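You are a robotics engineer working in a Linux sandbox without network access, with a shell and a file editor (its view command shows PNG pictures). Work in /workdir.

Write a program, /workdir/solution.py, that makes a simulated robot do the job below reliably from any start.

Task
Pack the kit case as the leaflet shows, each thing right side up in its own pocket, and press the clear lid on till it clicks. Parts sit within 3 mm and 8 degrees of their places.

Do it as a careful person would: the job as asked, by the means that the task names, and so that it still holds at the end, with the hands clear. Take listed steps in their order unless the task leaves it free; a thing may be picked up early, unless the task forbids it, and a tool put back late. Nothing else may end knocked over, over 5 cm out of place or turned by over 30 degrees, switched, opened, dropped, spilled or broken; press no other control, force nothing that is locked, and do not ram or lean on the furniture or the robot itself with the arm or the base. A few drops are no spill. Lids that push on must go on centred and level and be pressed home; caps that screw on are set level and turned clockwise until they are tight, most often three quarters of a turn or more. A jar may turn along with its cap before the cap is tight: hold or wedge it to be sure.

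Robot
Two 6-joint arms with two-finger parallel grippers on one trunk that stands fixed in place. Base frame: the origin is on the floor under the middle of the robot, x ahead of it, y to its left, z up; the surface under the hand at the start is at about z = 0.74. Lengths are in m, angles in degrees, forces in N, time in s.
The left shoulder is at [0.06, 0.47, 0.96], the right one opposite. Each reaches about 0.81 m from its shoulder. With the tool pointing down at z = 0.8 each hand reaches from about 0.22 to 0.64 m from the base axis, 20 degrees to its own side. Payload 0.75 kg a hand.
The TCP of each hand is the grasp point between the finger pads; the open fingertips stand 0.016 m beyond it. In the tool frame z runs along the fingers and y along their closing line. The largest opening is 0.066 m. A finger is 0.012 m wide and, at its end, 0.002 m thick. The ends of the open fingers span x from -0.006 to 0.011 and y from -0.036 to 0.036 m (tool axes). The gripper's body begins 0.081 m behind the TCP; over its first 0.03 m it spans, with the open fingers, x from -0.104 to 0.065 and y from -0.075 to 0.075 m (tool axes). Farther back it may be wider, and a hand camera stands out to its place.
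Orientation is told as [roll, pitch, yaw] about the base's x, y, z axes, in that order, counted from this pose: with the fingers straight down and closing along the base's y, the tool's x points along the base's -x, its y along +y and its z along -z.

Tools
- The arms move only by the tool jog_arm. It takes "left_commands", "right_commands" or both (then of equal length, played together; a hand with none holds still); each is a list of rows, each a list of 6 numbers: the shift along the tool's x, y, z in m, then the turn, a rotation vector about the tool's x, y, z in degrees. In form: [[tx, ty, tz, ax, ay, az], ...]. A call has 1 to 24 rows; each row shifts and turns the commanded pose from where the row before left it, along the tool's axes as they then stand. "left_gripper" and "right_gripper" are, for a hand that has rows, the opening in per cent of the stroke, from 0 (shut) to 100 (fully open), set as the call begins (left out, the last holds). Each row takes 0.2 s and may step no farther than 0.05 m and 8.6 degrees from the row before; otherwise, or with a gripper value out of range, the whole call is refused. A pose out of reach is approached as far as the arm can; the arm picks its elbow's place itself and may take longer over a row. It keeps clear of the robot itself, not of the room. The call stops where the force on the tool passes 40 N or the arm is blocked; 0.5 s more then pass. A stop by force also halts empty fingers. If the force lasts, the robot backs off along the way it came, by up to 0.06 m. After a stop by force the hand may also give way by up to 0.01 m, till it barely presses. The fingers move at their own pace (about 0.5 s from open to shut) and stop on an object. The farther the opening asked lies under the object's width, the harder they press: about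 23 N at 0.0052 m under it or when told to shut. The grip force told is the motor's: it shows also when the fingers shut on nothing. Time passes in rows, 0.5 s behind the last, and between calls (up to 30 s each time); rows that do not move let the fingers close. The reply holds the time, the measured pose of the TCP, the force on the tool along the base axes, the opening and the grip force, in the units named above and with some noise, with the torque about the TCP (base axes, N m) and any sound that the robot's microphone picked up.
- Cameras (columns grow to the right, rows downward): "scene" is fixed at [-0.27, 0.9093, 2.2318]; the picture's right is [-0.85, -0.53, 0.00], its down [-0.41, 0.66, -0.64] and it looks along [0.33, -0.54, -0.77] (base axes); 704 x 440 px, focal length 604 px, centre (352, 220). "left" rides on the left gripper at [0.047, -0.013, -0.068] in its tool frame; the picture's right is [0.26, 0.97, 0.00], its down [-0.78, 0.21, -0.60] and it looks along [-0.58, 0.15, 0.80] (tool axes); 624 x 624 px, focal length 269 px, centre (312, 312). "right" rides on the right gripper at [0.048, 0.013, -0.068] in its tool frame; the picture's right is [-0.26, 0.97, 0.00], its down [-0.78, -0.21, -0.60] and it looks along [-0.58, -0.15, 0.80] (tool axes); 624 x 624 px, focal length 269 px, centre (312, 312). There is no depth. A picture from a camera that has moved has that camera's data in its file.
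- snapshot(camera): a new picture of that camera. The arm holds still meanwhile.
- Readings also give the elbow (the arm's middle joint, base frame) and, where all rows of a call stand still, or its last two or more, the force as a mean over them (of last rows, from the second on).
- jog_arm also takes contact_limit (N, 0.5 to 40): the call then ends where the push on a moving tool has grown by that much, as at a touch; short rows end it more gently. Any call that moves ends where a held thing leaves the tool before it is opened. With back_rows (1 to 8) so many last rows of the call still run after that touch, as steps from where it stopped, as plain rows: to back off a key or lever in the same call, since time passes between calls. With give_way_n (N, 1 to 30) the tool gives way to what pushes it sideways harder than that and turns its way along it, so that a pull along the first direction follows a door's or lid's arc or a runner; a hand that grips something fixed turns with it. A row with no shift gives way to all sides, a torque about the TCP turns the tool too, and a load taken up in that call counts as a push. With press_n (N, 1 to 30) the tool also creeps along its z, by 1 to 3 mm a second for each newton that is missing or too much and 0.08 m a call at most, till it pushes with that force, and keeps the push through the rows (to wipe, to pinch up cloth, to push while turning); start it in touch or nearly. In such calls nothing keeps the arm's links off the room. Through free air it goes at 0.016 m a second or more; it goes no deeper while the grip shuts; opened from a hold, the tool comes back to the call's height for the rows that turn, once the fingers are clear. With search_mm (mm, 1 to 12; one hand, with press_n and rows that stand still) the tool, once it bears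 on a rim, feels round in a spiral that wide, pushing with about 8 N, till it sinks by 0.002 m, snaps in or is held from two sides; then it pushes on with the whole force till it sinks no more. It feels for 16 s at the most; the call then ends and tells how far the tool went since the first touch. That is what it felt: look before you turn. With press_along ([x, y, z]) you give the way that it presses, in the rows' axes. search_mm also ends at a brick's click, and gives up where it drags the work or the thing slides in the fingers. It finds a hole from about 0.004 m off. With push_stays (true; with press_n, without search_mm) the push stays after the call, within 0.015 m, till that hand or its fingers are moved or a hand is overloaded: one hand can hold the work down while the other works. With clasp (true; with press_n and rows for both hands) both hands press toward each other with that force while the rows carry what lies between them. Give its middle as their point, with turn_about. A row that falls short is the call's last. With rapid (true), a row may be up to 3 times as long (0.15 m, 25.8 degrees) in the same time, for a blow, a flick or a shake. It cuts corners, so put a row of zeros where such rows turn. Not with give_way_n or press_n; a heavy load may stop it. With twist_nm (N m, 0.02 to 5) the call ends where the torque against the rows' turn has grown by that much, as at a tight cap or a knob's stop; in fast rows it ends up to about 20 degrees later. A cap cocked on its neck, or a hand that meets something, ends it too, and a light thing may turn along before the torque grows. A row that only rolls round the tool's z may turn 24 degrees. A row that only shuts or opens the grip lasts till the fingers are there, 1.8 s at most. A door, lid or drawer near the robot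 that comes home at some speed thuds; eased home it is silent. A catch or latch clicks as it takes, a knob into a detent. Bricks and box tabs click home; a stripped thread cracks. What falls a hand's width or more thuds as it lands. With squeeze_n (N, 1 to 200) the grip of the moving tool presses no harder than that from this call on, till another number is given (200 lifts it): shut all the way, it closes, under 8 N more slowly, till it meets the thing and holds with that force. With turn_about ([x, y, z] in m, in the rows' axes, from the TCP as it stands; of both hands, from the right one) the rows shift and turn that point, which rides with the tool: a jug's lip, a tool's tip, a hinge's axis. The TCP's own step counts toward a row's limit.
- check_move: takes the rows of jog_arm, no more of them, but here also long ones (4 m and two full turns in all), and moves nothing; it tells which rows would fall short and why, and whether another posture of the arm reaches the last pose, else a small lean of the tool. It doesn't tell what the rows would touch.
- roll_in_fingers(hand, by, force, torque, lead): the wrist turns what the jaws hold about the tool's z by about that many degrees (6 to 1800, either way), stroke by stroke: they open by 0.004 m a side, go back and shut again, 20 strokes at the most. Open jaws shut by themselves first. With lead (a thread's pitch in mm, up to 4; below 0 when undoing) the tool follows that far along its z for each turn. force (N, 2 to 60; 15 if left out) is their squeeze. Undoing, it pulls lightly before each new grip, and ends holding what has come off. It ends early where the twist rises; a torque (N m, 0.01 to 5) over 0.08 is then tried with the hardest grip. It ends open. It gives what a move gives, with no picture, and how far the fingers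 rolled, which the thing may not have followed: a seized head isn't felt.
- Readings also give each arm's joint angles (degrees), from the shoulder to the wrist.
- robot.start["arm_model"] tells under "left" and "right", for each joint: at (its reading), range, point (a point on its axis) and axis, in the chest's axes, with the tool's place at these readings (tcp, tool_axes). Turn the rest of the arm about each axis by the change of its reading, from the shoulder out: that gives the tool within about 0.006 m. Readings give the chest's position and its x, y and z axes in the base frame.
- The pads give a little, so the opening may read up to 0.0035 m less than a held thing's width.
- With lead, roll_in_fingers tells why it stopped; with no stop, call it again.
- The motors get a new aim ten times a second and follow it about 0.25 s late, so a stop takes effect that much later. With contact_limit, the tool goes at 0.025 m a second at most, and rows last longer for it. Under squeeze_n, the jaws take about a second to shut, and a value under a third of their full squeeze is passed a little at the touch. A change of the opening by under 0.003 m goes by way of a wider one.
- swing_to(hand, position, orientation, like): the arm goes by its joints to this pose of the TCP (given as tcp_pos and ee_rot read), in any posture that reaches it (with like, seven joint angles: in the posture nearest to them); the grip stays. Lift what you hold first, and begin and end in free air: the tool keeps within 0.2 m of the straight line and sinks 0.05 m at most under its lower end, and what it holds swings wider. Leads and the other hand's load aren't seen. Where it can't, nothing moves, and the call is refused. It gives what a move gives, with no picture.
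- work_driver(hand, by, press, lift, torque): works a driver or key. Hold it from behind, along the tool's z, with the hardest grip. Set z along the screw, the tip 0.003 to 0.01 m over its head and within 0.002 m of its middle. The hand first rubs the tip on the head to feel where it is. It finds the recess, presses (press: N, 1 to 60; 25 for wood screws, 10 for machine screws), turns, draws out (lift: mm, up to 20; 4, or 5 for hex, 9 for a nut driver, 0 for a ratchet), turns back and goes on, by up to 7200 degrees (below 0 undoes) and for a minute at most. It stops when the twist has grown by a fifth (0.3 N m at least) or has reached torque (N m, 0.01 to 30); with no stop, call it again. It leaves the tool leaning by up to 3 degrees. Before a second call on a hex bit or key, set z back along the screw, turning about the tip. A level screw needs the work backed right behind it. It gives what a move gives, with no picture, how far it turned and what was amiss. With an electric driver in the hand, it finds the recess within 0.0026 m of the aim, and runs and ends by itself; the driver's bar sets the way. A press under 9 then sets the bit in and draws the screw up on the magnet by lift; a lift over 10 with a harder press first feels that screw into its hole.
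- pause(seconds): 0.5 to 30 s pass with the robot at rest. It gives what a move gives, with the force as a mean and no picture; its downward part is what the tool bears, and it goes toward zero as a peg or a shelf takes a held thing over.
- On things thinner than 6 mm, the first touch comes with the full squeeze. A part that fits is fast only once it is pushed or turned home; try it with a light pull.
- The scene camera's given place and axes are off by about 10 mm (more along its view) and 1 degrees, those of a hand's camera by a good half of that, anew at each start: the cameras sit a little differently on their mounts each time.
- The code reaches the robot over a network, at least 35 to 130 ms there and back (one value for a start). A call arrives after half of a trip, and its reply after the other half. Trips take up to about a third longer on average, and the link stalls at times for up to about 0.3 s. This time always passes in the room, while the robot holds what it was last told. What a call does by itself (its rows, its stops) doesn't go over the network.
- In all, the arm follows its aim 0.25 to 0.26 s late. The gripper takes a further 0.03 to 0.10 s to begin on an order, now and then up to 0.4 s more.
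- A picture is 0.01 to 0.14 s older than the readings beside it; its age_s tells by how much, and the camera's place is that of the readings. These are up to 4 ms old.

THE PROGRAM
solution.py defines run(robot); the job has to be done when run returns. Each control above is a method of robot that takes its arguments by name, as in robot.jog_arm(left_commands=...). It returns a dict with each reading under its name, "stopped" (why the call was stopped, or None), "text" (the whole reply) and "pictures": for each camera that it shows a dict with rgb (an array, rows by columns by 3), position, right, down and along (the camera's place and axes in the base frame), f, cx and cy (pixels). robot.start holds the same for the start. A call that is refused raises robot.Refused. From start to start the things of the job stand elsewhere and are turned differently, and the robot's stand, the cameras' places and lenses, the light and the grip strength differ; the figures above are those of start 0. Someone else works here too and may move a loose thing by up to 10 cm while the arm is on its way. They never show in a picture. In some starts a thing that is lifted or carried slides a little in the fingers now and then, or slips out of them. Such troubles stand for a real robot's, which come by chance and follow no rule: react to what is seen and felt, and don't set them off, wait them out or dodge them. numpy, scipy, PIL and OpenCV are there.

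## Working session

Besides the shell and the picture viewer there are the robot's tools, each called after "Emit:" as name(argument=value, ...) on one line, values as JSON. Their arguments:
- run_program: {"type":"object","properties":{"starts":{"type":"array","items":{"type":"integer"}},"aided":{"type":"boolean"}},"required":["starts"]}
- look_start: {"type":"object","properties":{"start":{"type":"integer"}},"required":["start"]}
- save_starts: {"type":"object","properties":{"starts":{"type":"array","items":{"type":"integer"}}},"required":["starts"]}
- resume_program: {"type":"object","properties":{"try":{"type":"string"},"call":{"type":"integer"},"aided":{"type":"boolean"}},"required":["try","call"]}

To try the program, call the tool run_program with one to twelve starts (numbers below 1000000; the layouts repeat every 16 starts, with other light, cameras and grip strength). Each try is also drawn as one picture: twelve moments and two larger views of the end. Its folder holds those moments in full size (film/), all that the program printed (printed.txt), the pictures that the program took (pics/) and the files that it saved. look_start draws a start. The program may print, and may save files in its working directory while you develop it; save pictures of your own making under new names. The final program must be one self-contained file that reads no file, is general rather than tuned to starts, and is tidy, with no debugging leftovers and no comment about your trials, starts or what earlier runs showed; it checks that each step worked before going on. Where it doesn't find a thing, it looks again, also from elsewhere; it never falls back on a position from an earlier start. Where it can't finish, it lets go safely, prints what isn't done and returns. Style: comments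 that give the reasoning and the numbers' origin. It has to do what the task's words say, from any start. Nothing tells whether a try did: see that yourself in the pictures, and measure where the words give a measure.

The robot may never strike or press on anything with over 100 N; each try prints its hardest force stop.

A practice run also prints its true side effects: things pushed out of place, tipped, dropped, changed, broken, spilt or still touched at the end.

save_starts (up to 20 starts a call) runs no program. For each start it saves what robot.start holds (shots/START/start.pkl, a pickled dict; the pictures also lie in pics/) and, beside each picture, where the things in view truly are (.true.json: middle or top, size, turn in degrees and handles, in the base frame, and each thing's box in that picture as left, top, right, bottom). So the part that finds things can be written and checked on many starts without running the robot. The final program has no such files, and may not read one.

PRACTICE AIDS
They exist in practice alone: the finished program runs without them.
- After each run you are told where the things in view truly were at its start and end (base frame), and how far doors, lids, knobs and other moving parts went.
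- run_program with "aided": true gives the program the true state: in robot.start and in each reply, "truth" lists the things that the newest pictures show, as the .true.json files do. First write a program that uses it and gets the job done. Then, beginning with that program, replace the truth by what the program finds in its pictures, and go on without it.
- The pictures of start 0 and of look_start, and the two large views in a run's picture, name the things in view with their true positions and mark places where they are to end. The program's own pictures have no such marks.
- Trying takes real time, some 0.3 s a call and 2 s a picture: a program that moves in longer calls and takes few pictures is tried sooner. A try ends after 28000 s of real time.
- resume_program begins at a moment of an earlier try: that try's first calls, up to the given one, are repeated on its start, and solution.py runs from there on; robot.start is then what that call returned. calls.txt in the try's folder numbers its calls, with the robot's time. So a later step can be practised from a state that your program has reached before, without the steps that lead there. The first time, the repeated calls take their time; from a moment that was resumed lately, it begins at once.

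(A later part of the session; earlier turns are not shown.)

Emit:
run_program(starts=[33,34,35,38,40,42,44,45])

```text
start 33: the program ran to its end; ended at 650 s after 460 calls; force stops 0; side effects: none; picture: runs/017_start33/film.png
truly, at the start (base frame, m): kit case middle [0.418, 0.03, 0.751], turned -90.0 degrees; red switch box middle [0.337, -0.303, 0.751], turned -178.0 degrees; brown switch box middle [0.368, -0.163, 0.751], turned -28.0 degrees; blue switch box middle [0.273, -0.003, 0.751], turned 125.0 degrees; white controller pack middle [0.318, -0.236, 0.751], turned -102.0 degrees; white controller pack middle [0.311, -0.399, 0.751], turned -1.0 degrees; purple ball middle [0.57, 0.363, 0.757], turned 133.0 degrees; black ball seat middle [0.354, 0.264, 0.751], turned 111.0 degrees; cable tin middle [0.565, -0.076, 0.752], turned -94.0 degrees; tenting leg middle [0.475, 0.363, 0.757], turned 48.0 degrees; tenting leg middle [0.456, 0.277, 0.757], turned 128.0 degrees; tenting leg middle [0.43, 0.21, 0.757], turned -146.0 degrees; tenting leg middle [0.324, 0.193, 0.757], turned -164.0 degrees; brass knob middle [0.256, 0.125, 0.751], turned 36.0 degrees; brass knob middle [0.241, 0.255, 0.751], turned 124.0 degrees; screw vial middle [0.536, 0.199, 0.76], turned 50.0 degrees
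truly, at the end (base frame, m): kit case middle [0.422, 0.035, 0.751], turned -90.0 degrees; red switch box middle [0.482, 0.12, 0.761], turned -90.0 degrees; brown switch box middle [0.482, 0.034, 0.761], turned -90.0 degrees; blue switch box middle [0.481, -0.051, 0.761], turned 90.0 degrees; white controller pack middle [0.421, -0.028, 0.761], turned -90.0 degrees; white controller pack middle [0.421, -0.07, 0.761], turned -90.0 degrees; purple ball middle [0.421, 0.137, 0.767], turned 74.0 degrees; black ball seat middle [0.422, 0.087, 0.761], turned 96.0 degrees; cable tin middle [0.421, 0.029, 0.762], turned -85.0 degrees; tenting leg middle [0.362, 0.087, 0.767], turned -1.0 degrees; tenting leg middle [0.361, 0.059, 0.767], turned 68.0 degrees; tenting leg middle [0.362, 0.115, 0.767], turned -174.0 degrees; tenting leg middle [0.362, 0.143, 0.767], turned 158.0 degrees; brass knob middle [0.361, -0.005, 0.761], turned 6.0 degrees; brass knob middle [0.362, 0.027, 0.761], turned 94.0 degrees; screw vial middle [0.361, -0.037, 0.77], turned -11.0 degrees

start 34: the program ran to its end; ended at 598 s after 418 calls; force stops 0; side effects: none; picture: runs/017_start34/film.png
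truly, at the start (base frame, m): kit case middle [0.488, -0.063, 0.751], turned -173.0 degrees; red switch box middle [0.445, -0.419, 0.751], turned -95.0 degrees; brown switch box middle [0.387, -0.508, 0.751], turned 109.0 degrees; blue switch box middle [0.456, -0.225, 0.751], turned -84.0 degrees; white controller pack middle [0.436, -0.341, 0.751], turned 59.0 degrees; white controller pack middle [0.359, -0.283, 0.751], turned -32.0 degrees; purple ball middle [0.617, 0.292, 0.757], turned -141.0 degrees; black ball seat middle [0.687, 0.348, 0.751], turned 38.0 degrees; cable tin middle [0.473, 0.373, 0.752], turned 159.0 degrees; tenting leg middle [0.422, 0.086, 0.757], turned 9.0 degrees; tenting leg middle [0.398, 0.172, 0.757], turned 144.0 degrees; tenting leg middle [0.573, 0.115, 0.757], turned -107.0 degrees; tenting leg middle [0.324, 0.346, 0.757], turned 23.0 degrees; brass knob middle [0.473, 0.26, 0.751], turned -163.0 degrees; brass knob middle [0.544, 0.285, 0.751], turned 27.0 degrees; screw vial middle [0.555, 0.22, 0.76], turned -91.0 degrees
truly, at the end (base frame, m): kit case middle [0.486, -0.063, 0.751], turned -173.0 degrees; red switch box middle [0.577, -0.112, 0.761], turned -174.0 degrees; brown switch box middle [0.493, -0.122, 0.761], turned -173.0 degrees; blue switch box middle [0.409, -0.132, 0.761], turned -173.0 degrees; white controller pack middle [0.382, -0.075, 0.761], turned -174.0 degrees; white controller pack middle [0.425, -0.07, 0.761], turned 7.0 degrees; purple ball middle [0.588, -0.052, 0.767], turned 125.0 degrees; black ball seat middle [0.537, -0.057, 0.761], turned -6.0 degrees; cable tin middle [0.48, -0.064, 0.762], turned 46.0 degrees; tenting leg middle [0.422, 0.086, 0.757], turned 9.0 degrees;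 tenting leg middle [0.398, 0.172, 0.757], turned 144.0 degrees; tenting leg middle [0.573, 0.115, 0.757], turned -107.0 degrees; tenting leg middle [0.324, 0.346, 0.757], turned 23.0 degrees; brass knob middle [0.473, 0.26, 0.751], turned -163.0 degrees; brass knob middle [0.544, 0.285, 0.751], turned 27.0 degrees; screw vial middle [0.414, -0.013, 0.775], turned -59.0 degrees
exception the screw vial is not in its place

start 35: the program ran to its end; ended at 964 s after 632 calls; force stops 0; side effects: none; picture: runs/017_start35/film.png
truly, at the start (base frame, m): kit case middle [0.487, -0.122, 0.751], turned 1.0 degrees; red switch box middle [0.454, -0.398, 0.751], turned -10.0 degrees; brown switch box middle [0.432, -0.509, 0.751], turned -14.0 degrees; blue switch box middle [0.445, -0.455, 0.751], turned 11.0 degrees; white controller pack middle [0.41, -0.309, 0.751], turned -45.0 degrees; white controller pack middle [0.353, -0.272, 0.751], turned 0.0 degrees; purple ball middle [0.676, 0.297, 0.757], turned -69.0 degrees; black ball seat middle [0.422, 0.216, 0.751], turned -112.0 degrees; cable tin middle [0.388, 0.328, 0.752], turned -99.0 degrees; tenting leg middle [0.492, 0.265, 0.757], turned 68.0 degrees; tenting leg middle [0.572, 0.143, 0.757], turned 151.0 degrees; tenting leg middle [0.651, 0.101, 0.757], turned -158.0 degrees; tenting leg middle [0.366, 0.136, 0.757], turned -156.0 degrees; brass knob middle [0.485, 0.196, 0.751], turned -115.0 degrees; brass knob middle [0.747, 0.228, 0.751], turned 42.0 degrees; screw vial middle [0.651, 0.16, 0.76], turned 62.0 degrees
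truly, at the end (base frame, m): kit case middle [0.492, -0.12, 0.751], turned 0.0 degrees; red switch box middle [0.406, -0.06, 0.761], turned 0.0 degrees; brown switch box middle [0.492, -0.06, 0.761], turned 0.0 degrees; blue switch box middle [0.577, -0.06, 0.761], turned 180.0 degrees; white controller pack middle [0.554, -0.121, 0.761], turned 0.0 degrees; white controller pack middle [0.596, -0.12, 0.761], turned 180.0 degrees; purple ball middle [0.389, -0.122, 0.767], turned -89.0 degrees; black ball seat middle [0.44, -0.12, 0.761], turned 152.0 degrees; cable tin middle [0.497, -0.12, 0.762], turned -106.0 degrees; tenting leg middle [0.44, -0.18, 0.767], turned -2.0 degrees; tenting leg middle [0.411, -0.181, 0.767], turned 79.0 degrees; tenting leg middle [0.394, -0.189, 0.779], turned 168.0 degrees; tenting leg middle [0.468, -0.18, 0.767], turned 133.0 degrees; brass knob middle [0.531, -0.18, 0.761], turned 144.0 degrees; brass knob middle [0.498, -0.181, 0.761], turned -99.0 degrees; screw vial middle [0.563, -0.18, 0.77], turned -48.0 degrees

start 38: the program ran to its end; ended at 329 s after 207 calls; force stops 0; side effects: none; picture: runs/017_start38/film.png
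truly, at the start (base frame, m): kit case middle [0.463, -0.073, 0.751], turned -83.0 degrees; red switch box middle [0.351, -0.406, 0.751], turned 130.0 degrees; brown switch box middle [0.395, -0.564, 0.751], turned -109.0 degrees; blue switch box middle [0.292, -0.201, 0.751], turned 114.0 degrees; white controller pack middle [0.461, -0.347, 0.751], turned -173.0 degrees; white controller pack middle [0.425, -0.277, 0.751], turned 171.0 degrees; purple ball middle [0.388, 0.242, 0.757], turned 152.0 degrees; black ball seat middle [0.474, 0.134, 0.751], turned 68.0 degrees; cable tin middle [0.376, 0.171, 0.752], turned 97.0 degrees; tenting leg middle [0.601, 0.078, 0.757], turned -103.0 degrees; tenting leg middle [0.301, 0.04, 0.757], turned 34.0 degrees; tenting leg middle [0.334, -0.091, 0.757], turned 173.0 degrees; tenting leg middle [0.321, 0.266, 0.757], turned -124.0 degrees; brass knob middle [0.404, 0.109, 0.751], turned -94.0 degrees; brass knob middle [0.608, 0.028, 0.751], turned 42.0 degrees; screw vial middle [0.588, 0.269, 0.76], turned 54.0 degrees
truly, at the end (base frame, m): kit case middle [0.462, -0.076, 0.751], turned -84.0 degrees; brown switch box middle [0.395, -0.564, 0.751], turned -109.0 degrees; blue switch box middle [0.292, -0.201, 0.751], turned 114.0 degrees; white controller pack middle [0.461, -0.347, 0.751], turned -173.0 degrees; white controller pack middle [0.425, -0.277, 0.751], turned 171.0 degrees; tenting leg middle [0.301, 0.04, 0.757], turned 34.0 degrees; tenting leg middle [0.334, -0.091, 0.757], turned 173.0 degrees; tenting leg middle [0.321, 0.266, 0.757], turned -124.0 degrees; screw vial middle [0.588, 0.269, 0.76], turned 54.0 degrees; lube pot middle [0.292, -0.009, 0.754], turned -92.0 degrees; clear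 lid middle [0.603, -0.429, 0.775], turned -84.0 degrees; green plug middle [0.368, -0.649, 0.746], turned -2.0 degrees; orange plug middle [0.318, -0.649, 0.746], turned -2.0 degrees; red plug middle [0.418, -0.649, 0.746], turned -2.0 degrees; yellow plug middle [0.468, -0.649, 0.746], turned -2.0 degrees
exception the red switch box is not in its place

start 40: the program ran to its end; ended at 877 s after 602 calls; force stops 0; side effects: none; picture: runs/017_start40/film.png
truly, at the start (base frame, m): kit case middle [0.475, -0.044, 0.751], turned -88.0 degrees; red switch box middle [0.311, -0.128, 0.751], turned -72.0 degrees; brown switch box middle [0.354, -0.477, 0.751], turned 12.0 degrees; blue switch box middle [0.606, -0.178, 0.751], turned 99.0 degrees; white controller pack middle [0.42, -0.222, 0.751], turned 18.0 degrees; white controller pack middle [0.34, -0.333, 0.751], turned 56.0 degrees; purple ball middle [0.565, 0.162, 0.757], turned 53.0 degrees; black ball seat middle [0.451, 0.383, 0.751], turned -177.0 degrees; cable tin middle [0.723, 0.245, 0.752], turned 124.0 degrees; tenting leg middle [0.616, 0.211, 0.757], turned 130.0 degrees; tenting leg middle [0.5, 0.326, 0.757], turned 110.0 degrees; tenting leg middle [0.604, 0.032, 0.757], turned 34.0 degrees; tenting leg middle [0.288, 0.305, 0.757], turned -160.0 degrees; brass knob middle [0.388, 0.296, 0.751], turned 109.0 degrees; brass knob middle [0.492, 0.274, 0.751], turned -162.0 degrees; screw vial middle [0.442, 0.265, 0.76], turned -132.0 degrees
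truly, at the end (base frame, m): kit case middle [0.471, -0.041, 0.751], turned -89.0 degrees; red switch box middle [0.529, 0.045, 0.761], turned -89.0 degrees; brown switch box middle [0.531, -0.04, 0.761], turned -89.0 degrees; blue switch box middle [0.533, -0.125, 0.761], turned 92.0 degrees; white controller pack middle [0.474, -0.146, 0.761], turned -89.0 degrees; white controller pack middle [0.472, -0.104, 0.761], turned 91.0 degrees; purple ball middle [0.468, 0.061, 0.767], turned 14.0 degrees; black ball seat middle [0.47, 0.01, 0.761], turned 135.0 degrees; cable tin middle [0.472, -0.047, 0.762], turned 96.0 degrees; tenting leg middle [0.418, 0.026, 0.77], turned 30.0 degrees; tenting leg middle [0.41, -0.019, 0.767], turned 72.0 degrees; tenting leg middle [0.401, 0.066, 0.77], turned -6.0 degrees; tenting leg middle [0.413, 0.003, 0.772], turned 158.0 degrees; brass knob middle [0.412, -0.05, 0.761], turned 121.0 degrees; brass knob middle [0.412, -0.081, 0.761], turned 111.0 degrees; screw vial middle [0.412, -0.114, 0.77], turned -91.0 degrees
exception the tenting leg is not in its place

start 42: the program ran to its end; ended at 764 s after 503 calls; force stops 0; side effects: none; picture: runs/017_start42/film.png
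truly, at the start (base frame, m): kit case middle [0.406, -0.127, 0.751], turned -92.0 degrees; red switch box middle [0.262, -0.181, 0.751], turned -97.0 degrees; brown switch box middle [0.348, -0.564, 0.751], turned -83.0 degrees; blue switch box middle [0.378, -0.383, 0.751], turned 145.0 degrees; white controller pack middle [0.263, -0.348, 0.751], turned -109.0 degrees; white controller pack middle [0.31, -0.452, 0.751], turned -115.0 degrees; purple ball middle [0.37, 0.202, 0.757], turned 137.0 degrees; black ball seat middle [0.479, 0.086, 0.751], turned 26.0 degrees; cable tin middle [0.583, -0.107, 0.752], turned 170.0 degrees; tenting leg middle [0.413, 0.301, 0.757], turned -110.0 degrees; tenting leg middle [0.365, 0.294, 0.757], turned 101.0 degrees; tenting leg middle [0.551, 0.225, 0.757], turned -82.0 degrees; tenting leg middle [0.313, 0.323, 0.757], turned -5.0 degrees; brass knob middle [0.559, 0.183, 0.751], turned 57.0 degrees; brass knob middle [0.316, 0.112, 0.751], turned 160.0 degrees; screw vial middle [0.274, 0.072, 0.76], turned 96.0 degrees
truly, at the end (base frame, m): kit case middle [0.404, -0.126, 0.751], turned -92.0 degrees; red switch box middle [0.467, -0.043, 0.761], turned -92.0 degrees; brown switch box middle [0.464, -0.128, 0.761], turned 88.0 degrees; blue switch box middle [0.461, -0.213, 0.761], turned -91.0 degrees; white controller pack middle [0.401, -0.23, 0.761], turned -92.0 degrees; white controller pack middle [0.402, -0.188, 0.761], turned -92.0 degrees; purple ball middle [0.407, -0.025, 0.767], turned 108.0 degrees; black ball seat middle [0.406, -0.073, 0.761], turned 14.0 degrees; cable tin middle [0.404, -0.132, 0.762], turned 180.0 degrees; tenting leg middle [0.413, 0.301, 0.757], turned -110.0 degrees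; tenting leg middle [0.365, 0.294, 0.757], turned 101.0 degrees; tenting leg middle [0.551, 0.225, 0.757], turned -82.0 degrees; tenting leg middle [0.313, 0.323, 0.757], turned -5.0 degrees; brass knob middle [0.559, 0.183, 0.751], turned 57.0 degrees; brass knob middle [0.316, 0.112, 0.751], turned 160.0 degrees; screw vial middle [0.274, 0.072, 0.76], turned 96.0 degrees
exception the lube pot is not in its place

start 44: the program ran to its end; ended at 917 s after 626 calls; force stops 0; side effects: none; picture: runs/017_start44/film.png
truly, at the start (base frame, m): kit case middle [0.41, -0.114, 0.751], turned -90.0 degrees; red switch box middle [0.339, -0.306, 0.751], turned -87.0 degrees; brown switch box middle [0.566, -0.195, 0.751], turned -165.0 degrees; blue switch box middle [0.334, -0.426, 0.751], turned 87.0 degrees; white controller pack middle [0.28, -0.249, 0.751], turned -71.0 degrees; white controller pack middle [0.27, -0.409, 0.751], turned -179.0 degrees; purple ball middle [0.33, 0.24, 0.757], turned 88.0 degrees; black ball seat middle [0.334, 0.324, 0.751], turned 37.0 degrees; cable tin middle [0.643, 0.226, 0.752], turned 24.0 degrees; tenting leg middle [0.338, 0.054, 0.757], turned 34.0 degrees; tenting leg middle [0.226, 0.25, 0.757], turned -22.0 degrees; tenting leg middle [0.449, 0.137, 0.757], turned 169.0 degrees; tenting leg middle [0.259, 0.068, 0.757], turned -176.0 degrees; brass knob middle [0.46, 0.379, 0.751], turned -134.0 degrees; brass knob middle [0.603, -0.037, 0.751], turned 178.0 degrees; screw vial middle [0.4, 0.221, 0.76], turned -156.0 degrees
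truly, at the end (base frame, m): kit case middle [0.409, -0.114, 0.751], turned -91.0 degrees; red switch box middle [0.469, -0.03, 0.761], turned -91.0 degrees; brown switch box middle [0.468, -0.115, 0.761], turned -90.0 degrees; blue switch box middle [0.468, -0.2, 0.761], turned 89.0 degrees; white controller pack middle [0.408, -0.176, 0.761], turned -91.0 degrees; white controller pack middle [0.408, -0.219, 0.761], turned 89.0 degrees; purple ball middle [0.409, -0.013, 0.767], turned 58.0 degrees; black ball seat middle [0.41, -0.063, 0.761], turned -55.0 degrees; cable tin middle [0.408, -0.121, 0.762], turned -16.0 degrees; tenting leg middle [0.35, -0.035, 0.767], turned 11.0 degrees; tenting leg middle [0.349, -0.006, 0.767], turned -73.0 degrees; lube pot middle [0.348, -0.22, 0.764], turned 63.0 degrees; clear lid middle [0.409, -0.114, 0.787], turned 90.0 degrees; green plug middle [0.318, -0.599, 0.746], turned -2.0 degrees; orange plug middle [0.268, -0.599, 0.746], turned -2.0 degrees; red plug middle [0.368, -0.599, 0.746], turned -2.0 degrees

start 45: the program ran to its end; ended at 351 s after 219 calls; force stops 0; side effects: none; picture: runs/017_start45/film.png
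truly, at the start (base frame, m): kit case middle [0.468, -0.12, 0.751], turned -90.0 degrees; red switch box middle [0.388, -0.305, 0.751], turned 88.0 degrees; brown switch box middle [0.309, -0.56, 0.751], turned -112.0 degrees; blue switch box middle [0.618, -0.189, 0.751], turned -65.0 degrees; white controller pack middle [0.367, -0.457, 0.751], turned 96.0 degrees; white controller pack middle [0.384, -0.525, 0.751], turned 110.0 degrees; purple ball middle [0.71, 0.279, 0.757], turned 137.0 degrees; black ball seat middle [0.454, 0.239, 0.751], turned -178.0 degrees; cable tin middle [0.332, 0.13, 0.752], turned 67.0 degrees; tenting leg middle [0.383, 0.046, 0.757], turned 49.0 degrees; tenting leg middle [0.624, 0.113, 0.757], turned 148.0 degrees; tenting leg middle [0.32, 0.247, 0.757], turned -128.0 degrees; tenting leg middle [0.602, 0.056, 0.757], turned 162.0 degrees; brass knob middle [0.522, 0.077, 0.751], turned -15.0 degrees; brass knob middle [0.627, -0.021, 0.751], turned 114.0 degrees; screw vial middle [0.292, 0.033, 0.76], turned 67.0 degrees
truly, at the end (base frame, m): kit case middle [0.468, -0.12, 0.751], turned -90.0 degrees; red switch box middle [0.529, -0.034, 0.761], turned -90.0 degrees; brown switch box middle [0.527, -0.119, 0.767], turned -90.0 degrees; blue switch box middle [0.618, -0.189, 0.751], turned -65.0 degrees; white controller pack middle [0.367, -0.457, 0.751], turned 96.0 degrees; white controller pack middle [0.384, -0.525, 0.751], turned 110.0 degrees; purple ball middle [0.71, 0.279, 0.757], turned 137.0 degrees; black ball seat middle [0.454, 0.239, 0.751], turned -178.0 degrees; cable tin middle [0.332, 0.13, 0.752], turned 67.0 degrees; tenting leg middle [0.383, 0.046, 0.757], turned 49.0 degrees; tenting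 leg middle [0.624, 0.113, 0.757], turned 148.0 degrees; tenting leg middle [0.32, 0.247, 0.757], turned -128.0 degrees; tenting leg middle [0.602, 0.056, 0.757], turned 162.0 degrees; brass knob middle [0.522, 0.077, 0.751], turned -15.0 degrees; brass knob middle [0.627, -0.021, 0.751], turned 114.0 degrees; screw vial middle [0.292, 0.033, 0.76], turned 67.0 degrees
exception the brown switch box is not in its place
```

```bash
cd /workdir && ls && ls dev dev/src && wc -l dev/src/* && grep -E "TROUBLE|STOP|SLID|ATTEMPT|press|deep|check|Error" runs/017_start33/notes.txt | head -120
```

```text
__pycache__
dev
pics
runs
shots
solution.py
start0
dev:
all18.sh
arm.py
cal0.py
e2.py
e3.py
e4.py
e5.py
e6.py
e7.py
e8.py
e9.py
kin.py
lay.py
ld.py
lib.py
mk.sh
plot.py
rec.py
sheet.py
src
t1.py
t10.py
t11.py
t12.py
t13.py
t14.py
t15.py
t16.py
t17.py
t18.py
t19.py
t2.py
t3.py
t4.py
t5.py
t6.py
t7.py
t8.py
t9.py

dev/src:
10_base.py
20_arm.py
30_view.py
40_case.py
50_parts.py
60_scene.py
70_plan.py
80_robot.py
90_job.py
  177 dev/src/10_base.py
  151 dev/src/20_arm.py
  170 dev/src/30_view.py
  140 dev/src/40_case.py
  219 dev/src/50_parts.py
  117 dev/src/60_scene.py
  152 dev/src/70_plan.py
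  144 dev/src/80_robot.py
  266 dev/src/90_job.py
 1536 total
   ATTEMPT red switch box 0 1
   deep [-1.1 -0.2 -7.6]
   check 46 64 1.00 [-0.9 -0.2 -0.8] [-0.1 -0.2 0.3]
   ATTEMPT brown switch box 1 0
   deep [0.8 0.3 -7.2]
   check 54 51 0.93 [0.6 -0.0 -0.4] [0.1 -0.2 0.3]
   ATTEMPT blue switch box 0 0
   deep [0.4 -0.2 -9.3]
   check 61 63 1.00 [0.4 -0.3 -0.7] [0.2 -0.1 0.5]
   ATTEMPT cable tin 0 1
   deep [1.5 0.2 -5.4]
   SLID
   check 68 50 0.70 [-0.1 0.7 -0.6] [-0.2 0.1 0.0]
   ATTEMPT ball seat 0 2
   deep [-0.2 0.6 -6.9]
   check 75 23 0.57 [-1.8 -0.0 -0.2] [0.1 -0.1 0.0]
   SLID
   ATTEMPT ball 0 0
   deep [1.5 1.8 -7.2]
   check 82 47 0.98 [-1.1 0.7 -0.0] [-0.0 -0.0 0.0]
   ATTEMPT controller pack 1 1
   deep [-0.7 -1.1 -8.5]
   check 90 54 0.79 [-1.4 -1.2 0.1] [-0.1 0.2 -0.2]
   ATTEMPT controller pack 0 0
   deep [-0.1 1.2 -8.3]
   check 97 49 1.00 [-0.9 0.9 -0.3] [-0.0 0.2 -0.2]
   ATTEMPT lube pot 0 1
   deep [-1.0 -0.2 -8.5]
   check 104 35 0.97 [-0.4 0.3 -0.2] [-0.0 0.0 -0.0]
   ATTEMPT screw vial 0 2
   deep [-1.1 -1.1 -10.6]
   SLID
   check 111 44 0.69 [-1.6 -1.2 -0.3] [0.2 -0.0 -0.0]
   ATTEMPT knob 0 0
   deep [0.4 0.4 -6.5]
   check 118 66 0.74 [0.3 -0.2 0.9] [-0.2 -0.5 -0.0]
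   ATTEMPT knob 0 0
   deep [1.0 -0.3 -7.0]
   check 125 71 0.81 [0.6 -0.3 0.8] [-0.1 -0.4 -0.0]
   ATTEMPT tenting leg 0 1
   deep [-0.5 -0.8 -11.4]
   check 132 55 0.74 [-0.6 -0.7 0.2] [0.0 -0.2 0.0]
   SLID
   ATTEMPT tenting leg 0 1
   deep [-0.2 0.2 -10.0]
   SLID
   check 139 56 0.77 [-0.1 0.2 -0.2] [-0.1 -0.6 0.0]
   ATTEMPT tenting leg 0 0
   deep [0.7 0.5 -10.4]
   check 146 56 0.77 [-0.5 0.3 -0.1] [0.2 -0.2 0.0]
   ATTEMPT tenting leg 0 0
   deep [0.4 1.0 -10.9]
   check 153 43 0.62 [-0.4 0.1 0.0] [-0.3 -0.3 -0.0]
   ATTEMPT lid 0 1
   deep [1.3 0.7 -8.1 0.1 -0.2 0.0] , -0.2519, 1.09]
   press 8 [4.5 -1.7 -8.3 -0.5 -0.9 -0.1] [3.7, 4.3, 11.7] {'stopped': None, 'time': 632.9} ], [-0.0003, -0.0002, 1.0]] 
   press 15 [7.3 -4.0 -9.5 -0.8 -1.6 -0.1] [2.0, 2.4, 7.6] {'stopped': None, 'time': 635.6, 'heard': 'snap'} ], [-0.0004, -0.0003, 1.0]]
   press 22 [8.6 -4.8 -10.0 -0.9 -2.0 -0.1] [-4.4, -6.5, 23.7] {'stopped': None, 'time': 638.4} ], [-0.0006, -0.0004, 1.0]] 
   press 30 [13.8 -6.8 -13.4 -1.4 -3.0 -0.2] [-15.0, -19.9, 31.0] {'stopped': None, 'time': 641.1} ], [-0.0007, -0.0005, 1.0]] 
   SLID
```

```bash
cd /workdir && cat dev/src/90_job.py && cat dev/e8.py dev/rec.py dev/mk.sh
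```

```text
# ---------------------------------------------------------------- handling the parts

def grid(*axes):
    """All combinations of shifts along x, y and z, given in mm."""
    return np.stack(np.meshgrid(*axes), -1).reshape(-1, 3) * MM


class Hold:
    """A part in an arm's fingers; grip is its pose in the tool's frame."""

    def __init__(self, arm, kind, grip):
        self.arm, self.kind, self.grip = arm, kind, grip

    @property
    def place(self):
        return self.arm.tool @ self.grip

    @property
    def underside(self):
        """Points all over its foot, in tool axes."""
        length, width = TRAY if self.kind is LID else (self.kind.length, self.kind.width)
        return carry(self.grip, grid(*(np.linspace(-0.5, 0.5, int(size / 0.02) + 2) * size / MM for size in (length, width)), 0))

    def hides(self, view):
        place = view.tool @ self.grip
        if self.kind is not LID:
            return [carry(place, body_points(self.kind))]
        foot = corners(TRAY[0] - LID_WALL, TRAY[1] - LID_WALL, LID_BAND / 2)
        block = grid(*[(-2, 2)] * 3)
        return lid_bodies(place)[1:] + [carry(place, np.r_[a + block, b + block]) for a, b in zip(foot, np.roll(foot, 1, 0))]

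    def tool_at(self, place):
        return place @ inverse(self.grip)

    def measure(self, view):
        """Looks whether the part has slid in the fingers, and if so where to."""
        kind, expected = self.kind, view.tool @ self.grip
        yaw = DEG * (not kind.round)
        firm = fit_part(kind, [view], [view.open], expected, [0.2 * MM, 0.3 * MM, 0.2 * MM, 0.2 * DEG, 0.3 * DEG, 0.3 * yaw], (2, 2))
        slid = best_fit(kind, [view], [view.open], expected, [3 * MM, MM, 3 * MM, 0.5 * DEG, 4 * DEG, yaw], grid((-3, 0, 3), 0, (-6, -3, 0, 3)))
        a, b = difference(expected, firm.place), difference(expected, slid.place)  # dev
        note('   hand', view.index, firm.hits, '/', firm.seen, a[:3] / MM, a[3:] / DEG, '|', slid.hits, '/', slid.seen, b[:3] / MM, b[3:] / DEG, 'gap', self.arm.gap / MM)  # dev
        if slid.hits > firm.hits + 0.25 * firm.seen:
            note('   SLID')  # dev
            self.grip = inverse(view.tool) @ slid.place


class Packer(Bench):
    def sight(self, part, views):
        """Corrects a loose part's place from close views of it."""
        masks = [view.without(self.scene.bodies(part), 2) for view in views]
        doubt = ON_TABLE * [1, 1, 0.3, 1, 1, not part.kind.round]
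        fit = best_fit(part.kind, views, masks, part.place, doubt, grid(*[(-4, 0, 4)] * 2, 0))
        like = likeness(part.kind, views[:1], [views[0].open], fit.place)
        d = difference(part.place, fit.place)  # dev
        note('   sight', views[-1].index, fit.hits, fit.share, like, d[:3] / MM, d[3:] / DEG)  # dev
        if fit.share < 0.45:
            raise Trouble(f"the {part.kind.name} is not where it was")
        part.place = fit.place

    def take(self, move, part):
        arm, kind, gap = move.arm, part.kind, opening(part.kind, SPARE_AT_PICK)
        over = kind.height - grip_height(kind) + 22 * MM
        self.travel(arm, raised(part.place @ move.take @ move.grasp, over), gap=FULL_GAP)
        views = [look(arm)]
        self.sight(part, views)
        arm.reach(part.place @ move.take @ move.grasp, 2 * MM, gap)
        views.append(look(arm))
        self.sight(part, views)
        arm.set_gap(0)
        note('   gap', arm.gap / MM, kind.width / MM)  # dev
        if abs(arm.gap + 1.5 * MM - kind.width) > 4 * MM:
            raise Trouble(f"the fingers did not get the {kind.name}")
        # Closing squares the part up between the pads, but leaves its height and its place along them.
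        view = look(arm)
        squared = view.tool @ inverse(move.grasp)
        off = difference(squared, part.place @ level_pose(0, 0, 0, yaw_of(move.take)))
        guess = squared @ small_move(off * [1, 0, 1, 0, 1, 0])
        fit = best_fit(kind, [view], [view.open], guess, [MM, MM, 0.3 * MM, 0.5 * DEG, 0.3 * DEG, DEG * (not kind.round)], grid((-2, 0, 2), 0, 0))
        d = difference(guess, fit.place)  # dev
        note('   off', off[:3] / MM, off[3:] / DEG, 'held', view.index, fit.hits, '/', fit.seen, d[:3] / MM, d[3:] / DEG)  # dev
        if kind is LID:
            self.scene.lid = None
        else:
            self.scene.loose.remove(part)
        return Hold(arm, kind, inverse(view.tool) @ fit.place)

    def bring(self, hold, place):
        self.travel(hold.arm, hold.tool_at(place), hold.underside, hold.kind.width)
        view = look(hold.arm)
        hold.measure(view)
        return view

    def set_down(self, move, hold):
        arm, goal = move.arm, move.spot @ move.leave
        self.bring(hold, raised(goal, 0.02))
        arm.go(hold.tool_at(raised(goal, -MM)), 0.008, free=False)
        for _ in range(2):
            if hold.place[2, 3] > TABLE + MM:
                arm.go(raised(arm.tool, TABLE - 2 * MM - hold.place[2, 3]), free=False)
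        note('   down', (hold.place[2, 3] - TABLE) / MM)  # dev
        part = Part(hold.kind, levelled(hold.place, TABLE))
        if hold.kind is LID:
            self.scene.lid = part
        else:
            self.scene.loose.append(part)
        arm.set_gap(opening(hold.kind, SPARE_AT_PICK))
        arm.go(raised(arm.tool, 0.035))

    def sight_case(self, views, hold):
        case, outline = self.scene.case, self.scene.case.outline()
        hidden = self.scene.bodies()
        if hold.kind is LID:  # no pocket is open now, but the packed parts show through the lid
            hidden = []
            outline = np.vstack([outline] + [moved(raised(pocket.place, -POCKET_DEPTH), part_outline(pocket.kind, np.array([0, 0, 1.0])))
                                             for pocket in case.pockets if pocket.kind is not BALL])
        masks = [view.without(hidden + hold.hides(view), 3) for view in views]
        fit = Fit(views, masks, lambda eye: outline, case.place, [3 * MM, 3 * MM, MM, 0.3 * DEG, 0.3 * DEG, DEG], COARSE)
        d = difference(case.place, fit.place)  # dev
        note('   case', views[-1].index, fit.hits, fit.share, d[:3] / MM, d[3:] / DEG)  # dev
        if fit.share < 0.3:
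            raise Trouble("the case is not where it was")
        case.place = levelled(fit.place, FOAM_TOP)
        return fit.place

    def line_up(self, hold, mouth):
        """Sets the wrist so that the shoulder alone, sinking, takes the foot through the mouth.

        The wrist's short lever places the part to 0.5 mm; shoulder and elbow come to rest 1 to
        3 mm off. On an arc of one joint it does not matter where that joint comes to rest.
        """
        arm = hold.arm
        joints = [1, 3, 4] if hold.kind.round else [1, 3, 4, 5]
        levers = np.array([0, 0, 0, 0.17, 0.2, (TRAY[0] if hold.kind is LID else hold.kind.length) / 2])
        for _ in range(4):
            q = arm.joints

            def miss(values):
                q[joints] = values
                return difference(mouth, arm.true_pose(q) @ hold.grip)[[0, 1, 2, 5]][:len(joints)] / MM

            q[joints] = least_squares(miss, q[joints], method="lm").x
            change = q - arm.joints
            note('   line', (change * levers / MM)[3:], (hold.place[2, 3] - mouth[2, 3]) / MM)  # dev
            off = np.abs(change) * levers
            if np.linalg.norm(off) < 0.55 * MM:
                break
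            arm.follow([arm.joints + change * (off > 0.2 * MM)])

    def wiggle(self, hold, mouth, radius):
        """With the push kept on, the wrist circles the foot round the mouth."""
        arm = hold.arm
        q, command = arm.joints, backward(arm.side, arm.command)
        _, axes, points = chain(arm.side, q)
        slopes = np.cross(axes[3:5], hold.place[:3, 3] - points[3:5])[:, :2].T
        yaw = np.array([axes[3, 2], axes[4, 2]]) / -axes[5, 2]
        off = (mouth - hold.place)[:2, 3]
        commands = []
        for angle, share in zip(np.arange(11) * 45 * DEG, [0.6] + [1] * 8 + [0.5, 0]):
            wrist = np.linalg.solve(slopes, off + share * radius * np.array([np.cos(angle), np.sin(angle)]))
            commands.append(command + np.r_[0, 0, 0, wrist, yaw @ wrist])
        arm.send(commands)

    def enter(self, hold, mouth_in, start_height):
        """Brings the foot some millimetres into the mouth, and returns the mouth as last seen."""
        arm, kind = hold.arm, hold.kind

        def height():
            return difference(mouth, hold.place)[2]

        def sink(depth):
            drop = np.array([0, 1, 0, 0, 0, 0]) * (height() + depth) / np.linalg.norm((mouth[:3, 3] - SHOULDER[arm.side])[:2])
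            arm.follow([arm.joints + drop * share for share in (0.4, 0.7, 1)], free=False)

        views = [self.bring(hold, raised(mouth_in(self.scene.case.place), start_height))]
        mouth = mouth_in(self.sight_case(views, hold))
        for attempt, shift in enumerate([(0, 0), (0, 0), (1.5, 0), (-1.5, 0), (0, 1.5), (0, -1.5)]):
            for _ in range(3):
                off = difference(raised(mouth, 5 * MM), hold.place)
                if abs(off[2]) > 2.5 * MM or np.linalg.norm(off[:2]) > 3 * MM:
                    arm.go(hold.tool_at(raised(mouth, 5 * MM)))
            views = views[:attempt == 0] + [look(arm)]
            hold.measure(views[-1])
            mouth = mouth_in(self.sight_case(views, hold))
            aim = mouth @ pose([shift[0] * MM, shift[1] * MM, 0])
            self.line_up(hold, aim)
            for stage, (depth, radius) in enumerate(((5, 0), (7, 0), (0, 2), (0, 3.2))):
                if depth:
                    sink(depth * MM)
                else:
                    self.wiggle(hold, aim, radius * MM)
                note('   sink', stage, difference(mouth, hold.place)[:3] / MM, arm.reply[arm.side + '_force'])  # dev
                if height() < -3.5 * MM:
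                    note('   ATTEMPT', kind.name, attempt, stage)  # dev
                    return mouth
        raise Trouble(f"the {kind.name} does not go in")

    def insert(self, move, hold, pocket):
        arm, kind = move.arm, hold.kind
        mouth = self.enter(hold, lambda case: case @ pocket.place @ move.leave, 0.04)
        arm.go(hold.tool_at(raised(mouth, -sink_depth(kind, move.tilt))), 0.004, free=False)
        note('   deep', difference(mouth, hold.place)[:3] / MM)  # dev
        hold.measure(look(arm))
        arm.set_gap(opening(kind, SPARE_AT_RELEASE))
        pocket.filled = True
        arm.go(raised(arm.tool, HOVER))
        view = look(arm)
        seat = raised(mouth, -POCKET_DEPTH)
        fit = fit_part(kind, [view], [view.without(self.scene.bodies(pocket) , 2)], seat,
                       [2 * MM, 2 * MM, 0.5 * MM, 0.5 * DEG, 0.5 * DEG, 2 * DEG * (not kind.round)], COARSE)
        d = difference(seat, fit.place)  # dev
        note('   check', view.index, fit.hits, fit.share, d[:3] / MM, d[3:] / DEG)  # dev

    def put_lid_on(self, move, hold):
        arm = move.arm
        mouth = self.enter(hold, lambda case: case @ move.leave, 0.045)
        arm.go(hold.tool_at(raised(mouth, TRAY_RIM - FOAM_TOP - 2 * MM)), 0.004, free=False)
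        note('   deep', difference(mouth, hold.place) / np.repeat([MM, DEG], 3), arm.reply['text'][-200:])  # dev
        hold.measure(look(arm))
        for force in (8, 15, 22, 30):
            arm.reply = arm.robot.jog_arm(**{arm.side + "_commands": [[0] * 6] * 10}, press_n=force, press_along=(-arm.tool[2, :3]).tolist())
            note('   press', force, difference(mouth, hold.place) / np.repeat([MM, DEG], 3), arm.reply[arm.side + '_force'], {k: v for k, v in arm.reply.items() if not k.startswith(('left', 'right', 'chest', 'text', 'pict'))}, arm.reply['text'][-300:].split('chest axes')[-1][40:], arm.reply['text'].split('time:')[0])  # dev
            hold.measure(look(arm))
        arm.command = None
        arm.set_gap(opening(LID, SPARE_AT_PICK))
        self.scene.lid = Part(LID, raised(self.scene.case.place, TRAY_RIM - FOAM_TOP))
        arm.go(raised(arm.tool, HOVER))
        look(arm)

    def let_go(self):
        """Opens the working hand and lifts it clear."""
        arm = self.working
        if arm is not None:
            arm.set_gap(min(arm.gap + 10 * MM, FULL_GAP))
            arm.go(raised(arm.tool, 0.04))

    def fetch(self, kind, goal, finish):
        """Gets a part of that kind to its goal, where finish(move, hold) takes over."""
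        for _ in range(6):
            try:
                parts = [part for part in self.scene.loose + [self.scene.lid] if part and part.kind is kind]
                plans = [(plan_move(list(self.arms.values()), self.scene, part, goal()), part) for part in parts]
                plans = [plan for plan in plans if plan[0]]
                if not plans:
                    raise Trouble(f"no {kind.name} is in reach")
                move, part = min(plans, key=lambda plan: plan[0].cost)
                note(kind.name, move.arm.side, 'tilt', round(move.tilt / DEG), 'cost', move.cost, 'relay' * (move.spot is not None), part.place[:2, 3] / MM, 't', max(a.reply['time'] for a in self.arms.values()))  # dev
                hold = self.take(move, part)
                if move.spot is None:
                    return finish(move, hold)
                self.set_down(move, hold)
            except Trouble as trouble:
                note('TROUBLE', trouble)  # dev
                if 'in reach' in str(trouble) and getattr(self, 'again', 0): break  # dev
                self.again = 'in reach' in str(trouble)  # dev
                self.let_go()
                self.survey()
        raise Trouble(f"the {kind.name} is not in its place")

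    def pack(self):
        scene = self.scene
        for pocket in scene.case.pockets:
            self.fetch(pocket.kind, lambda: scene.seat(pocket), lambda move, hold: self.insert(move, hold, pocket))
        self.fetch(LID, lambda: raised(scene.case.place, TRAY_RIM - FOAM_TOP), self.put_lid_on)

def run(robot):
    global STATE
    try:
        p = Packer(robot); sc = p.scene
        def STATE():
            f = sys._getframe(2); d = dict(case=sc.case.place, filled=[k.filled for k in sc.case.pockets], loose=[(k.kind.name, k.place) for k in sc.loose], lid=sc.lid and sc.lid.place)
            L = f.f_locals
            if 'hold' in L: d['hold'] = (L['hold'].kind.name, L['hold'].grip)
            if 'part' in L: d['part'] = (L['part'].kind.name, L['part'].place)
            if 'mouth' in L: d['mouth'] = L['mouth']
            return d
        LOG['truth'] = robot.start.get('truth')
        sc.take_stock(p.calibrate())
        LOG['errors'] = {s: a.errors for s, a in p.arms.items()}; LOG['case'] = sc.case.place; LOG['mat'] = {s: a.mat_colour for s, a in p.arms.items()}
        LOG['leaflet'] = sc.leaflet
        p.pack(); p.rest()
    except Exception as e: note(traceback.format_exc()); print('exception', e)
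    dump()


# ---- development only: keeps every view and reply
import pickle, time, sys, traceback
LOG = {'views': [], 'moves': [], 'notes': []}
_look = look
def look(arm, *a, **k):
    v = _look(arm, *a, **k)
    LOG['views'].append(dict(tag=sys._getframe(1).f_code.co_name, side=arm.side, joints=v.joints, gap=v.gap, errors=arm.errors.copy(),
        mount=arm.read_mount, png=cv2.imencode('.png', v.rgb)[1], time=arm.reply['time'], state=STATE()))
    v.index = len(LOG['views']) - 1
    return v
STATE = lambda: None
_follow = Arm.follow
def follow(self, path, *a, **k):
    q0 = self.joints; b = self.bias.copy()
    r = True
    try: _follow(self, path, *a, **k)
    except Trouble: note('STOP', self.reply['stopped'], self.reply['text'][:300]); raise
    LOG['moves'].append(dict(side=self.side, q0=q0, want=path[-1], got=self.joints, n=len(path), bias=b, time=self.reply['time'], ok=r,
        force=self.reply[self.side + '_force'], gap=self.gap, by=sys._getframe(2).f_code.co_name))
Arm.follow = follow
_notes = open('notes.txt', 'w')
def note(*a):
    print(*['[' + ' '.join('%.1f' % v for v in x.ravel()) + ']' if isinstance(x, np.ndarray) else '%.2f' % x if isinstance(x, (float, np.floating)) else x for x in a], file=_notes, flush=True)
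def dump():
    pickle.dump(LOG, open('log.pkl', 'wb'))
cd /workdir; cat dev/src/*.py > dev/lib.py; cat dev/lib.py "$@" > solution.py; python -m py_compile solution.py
```

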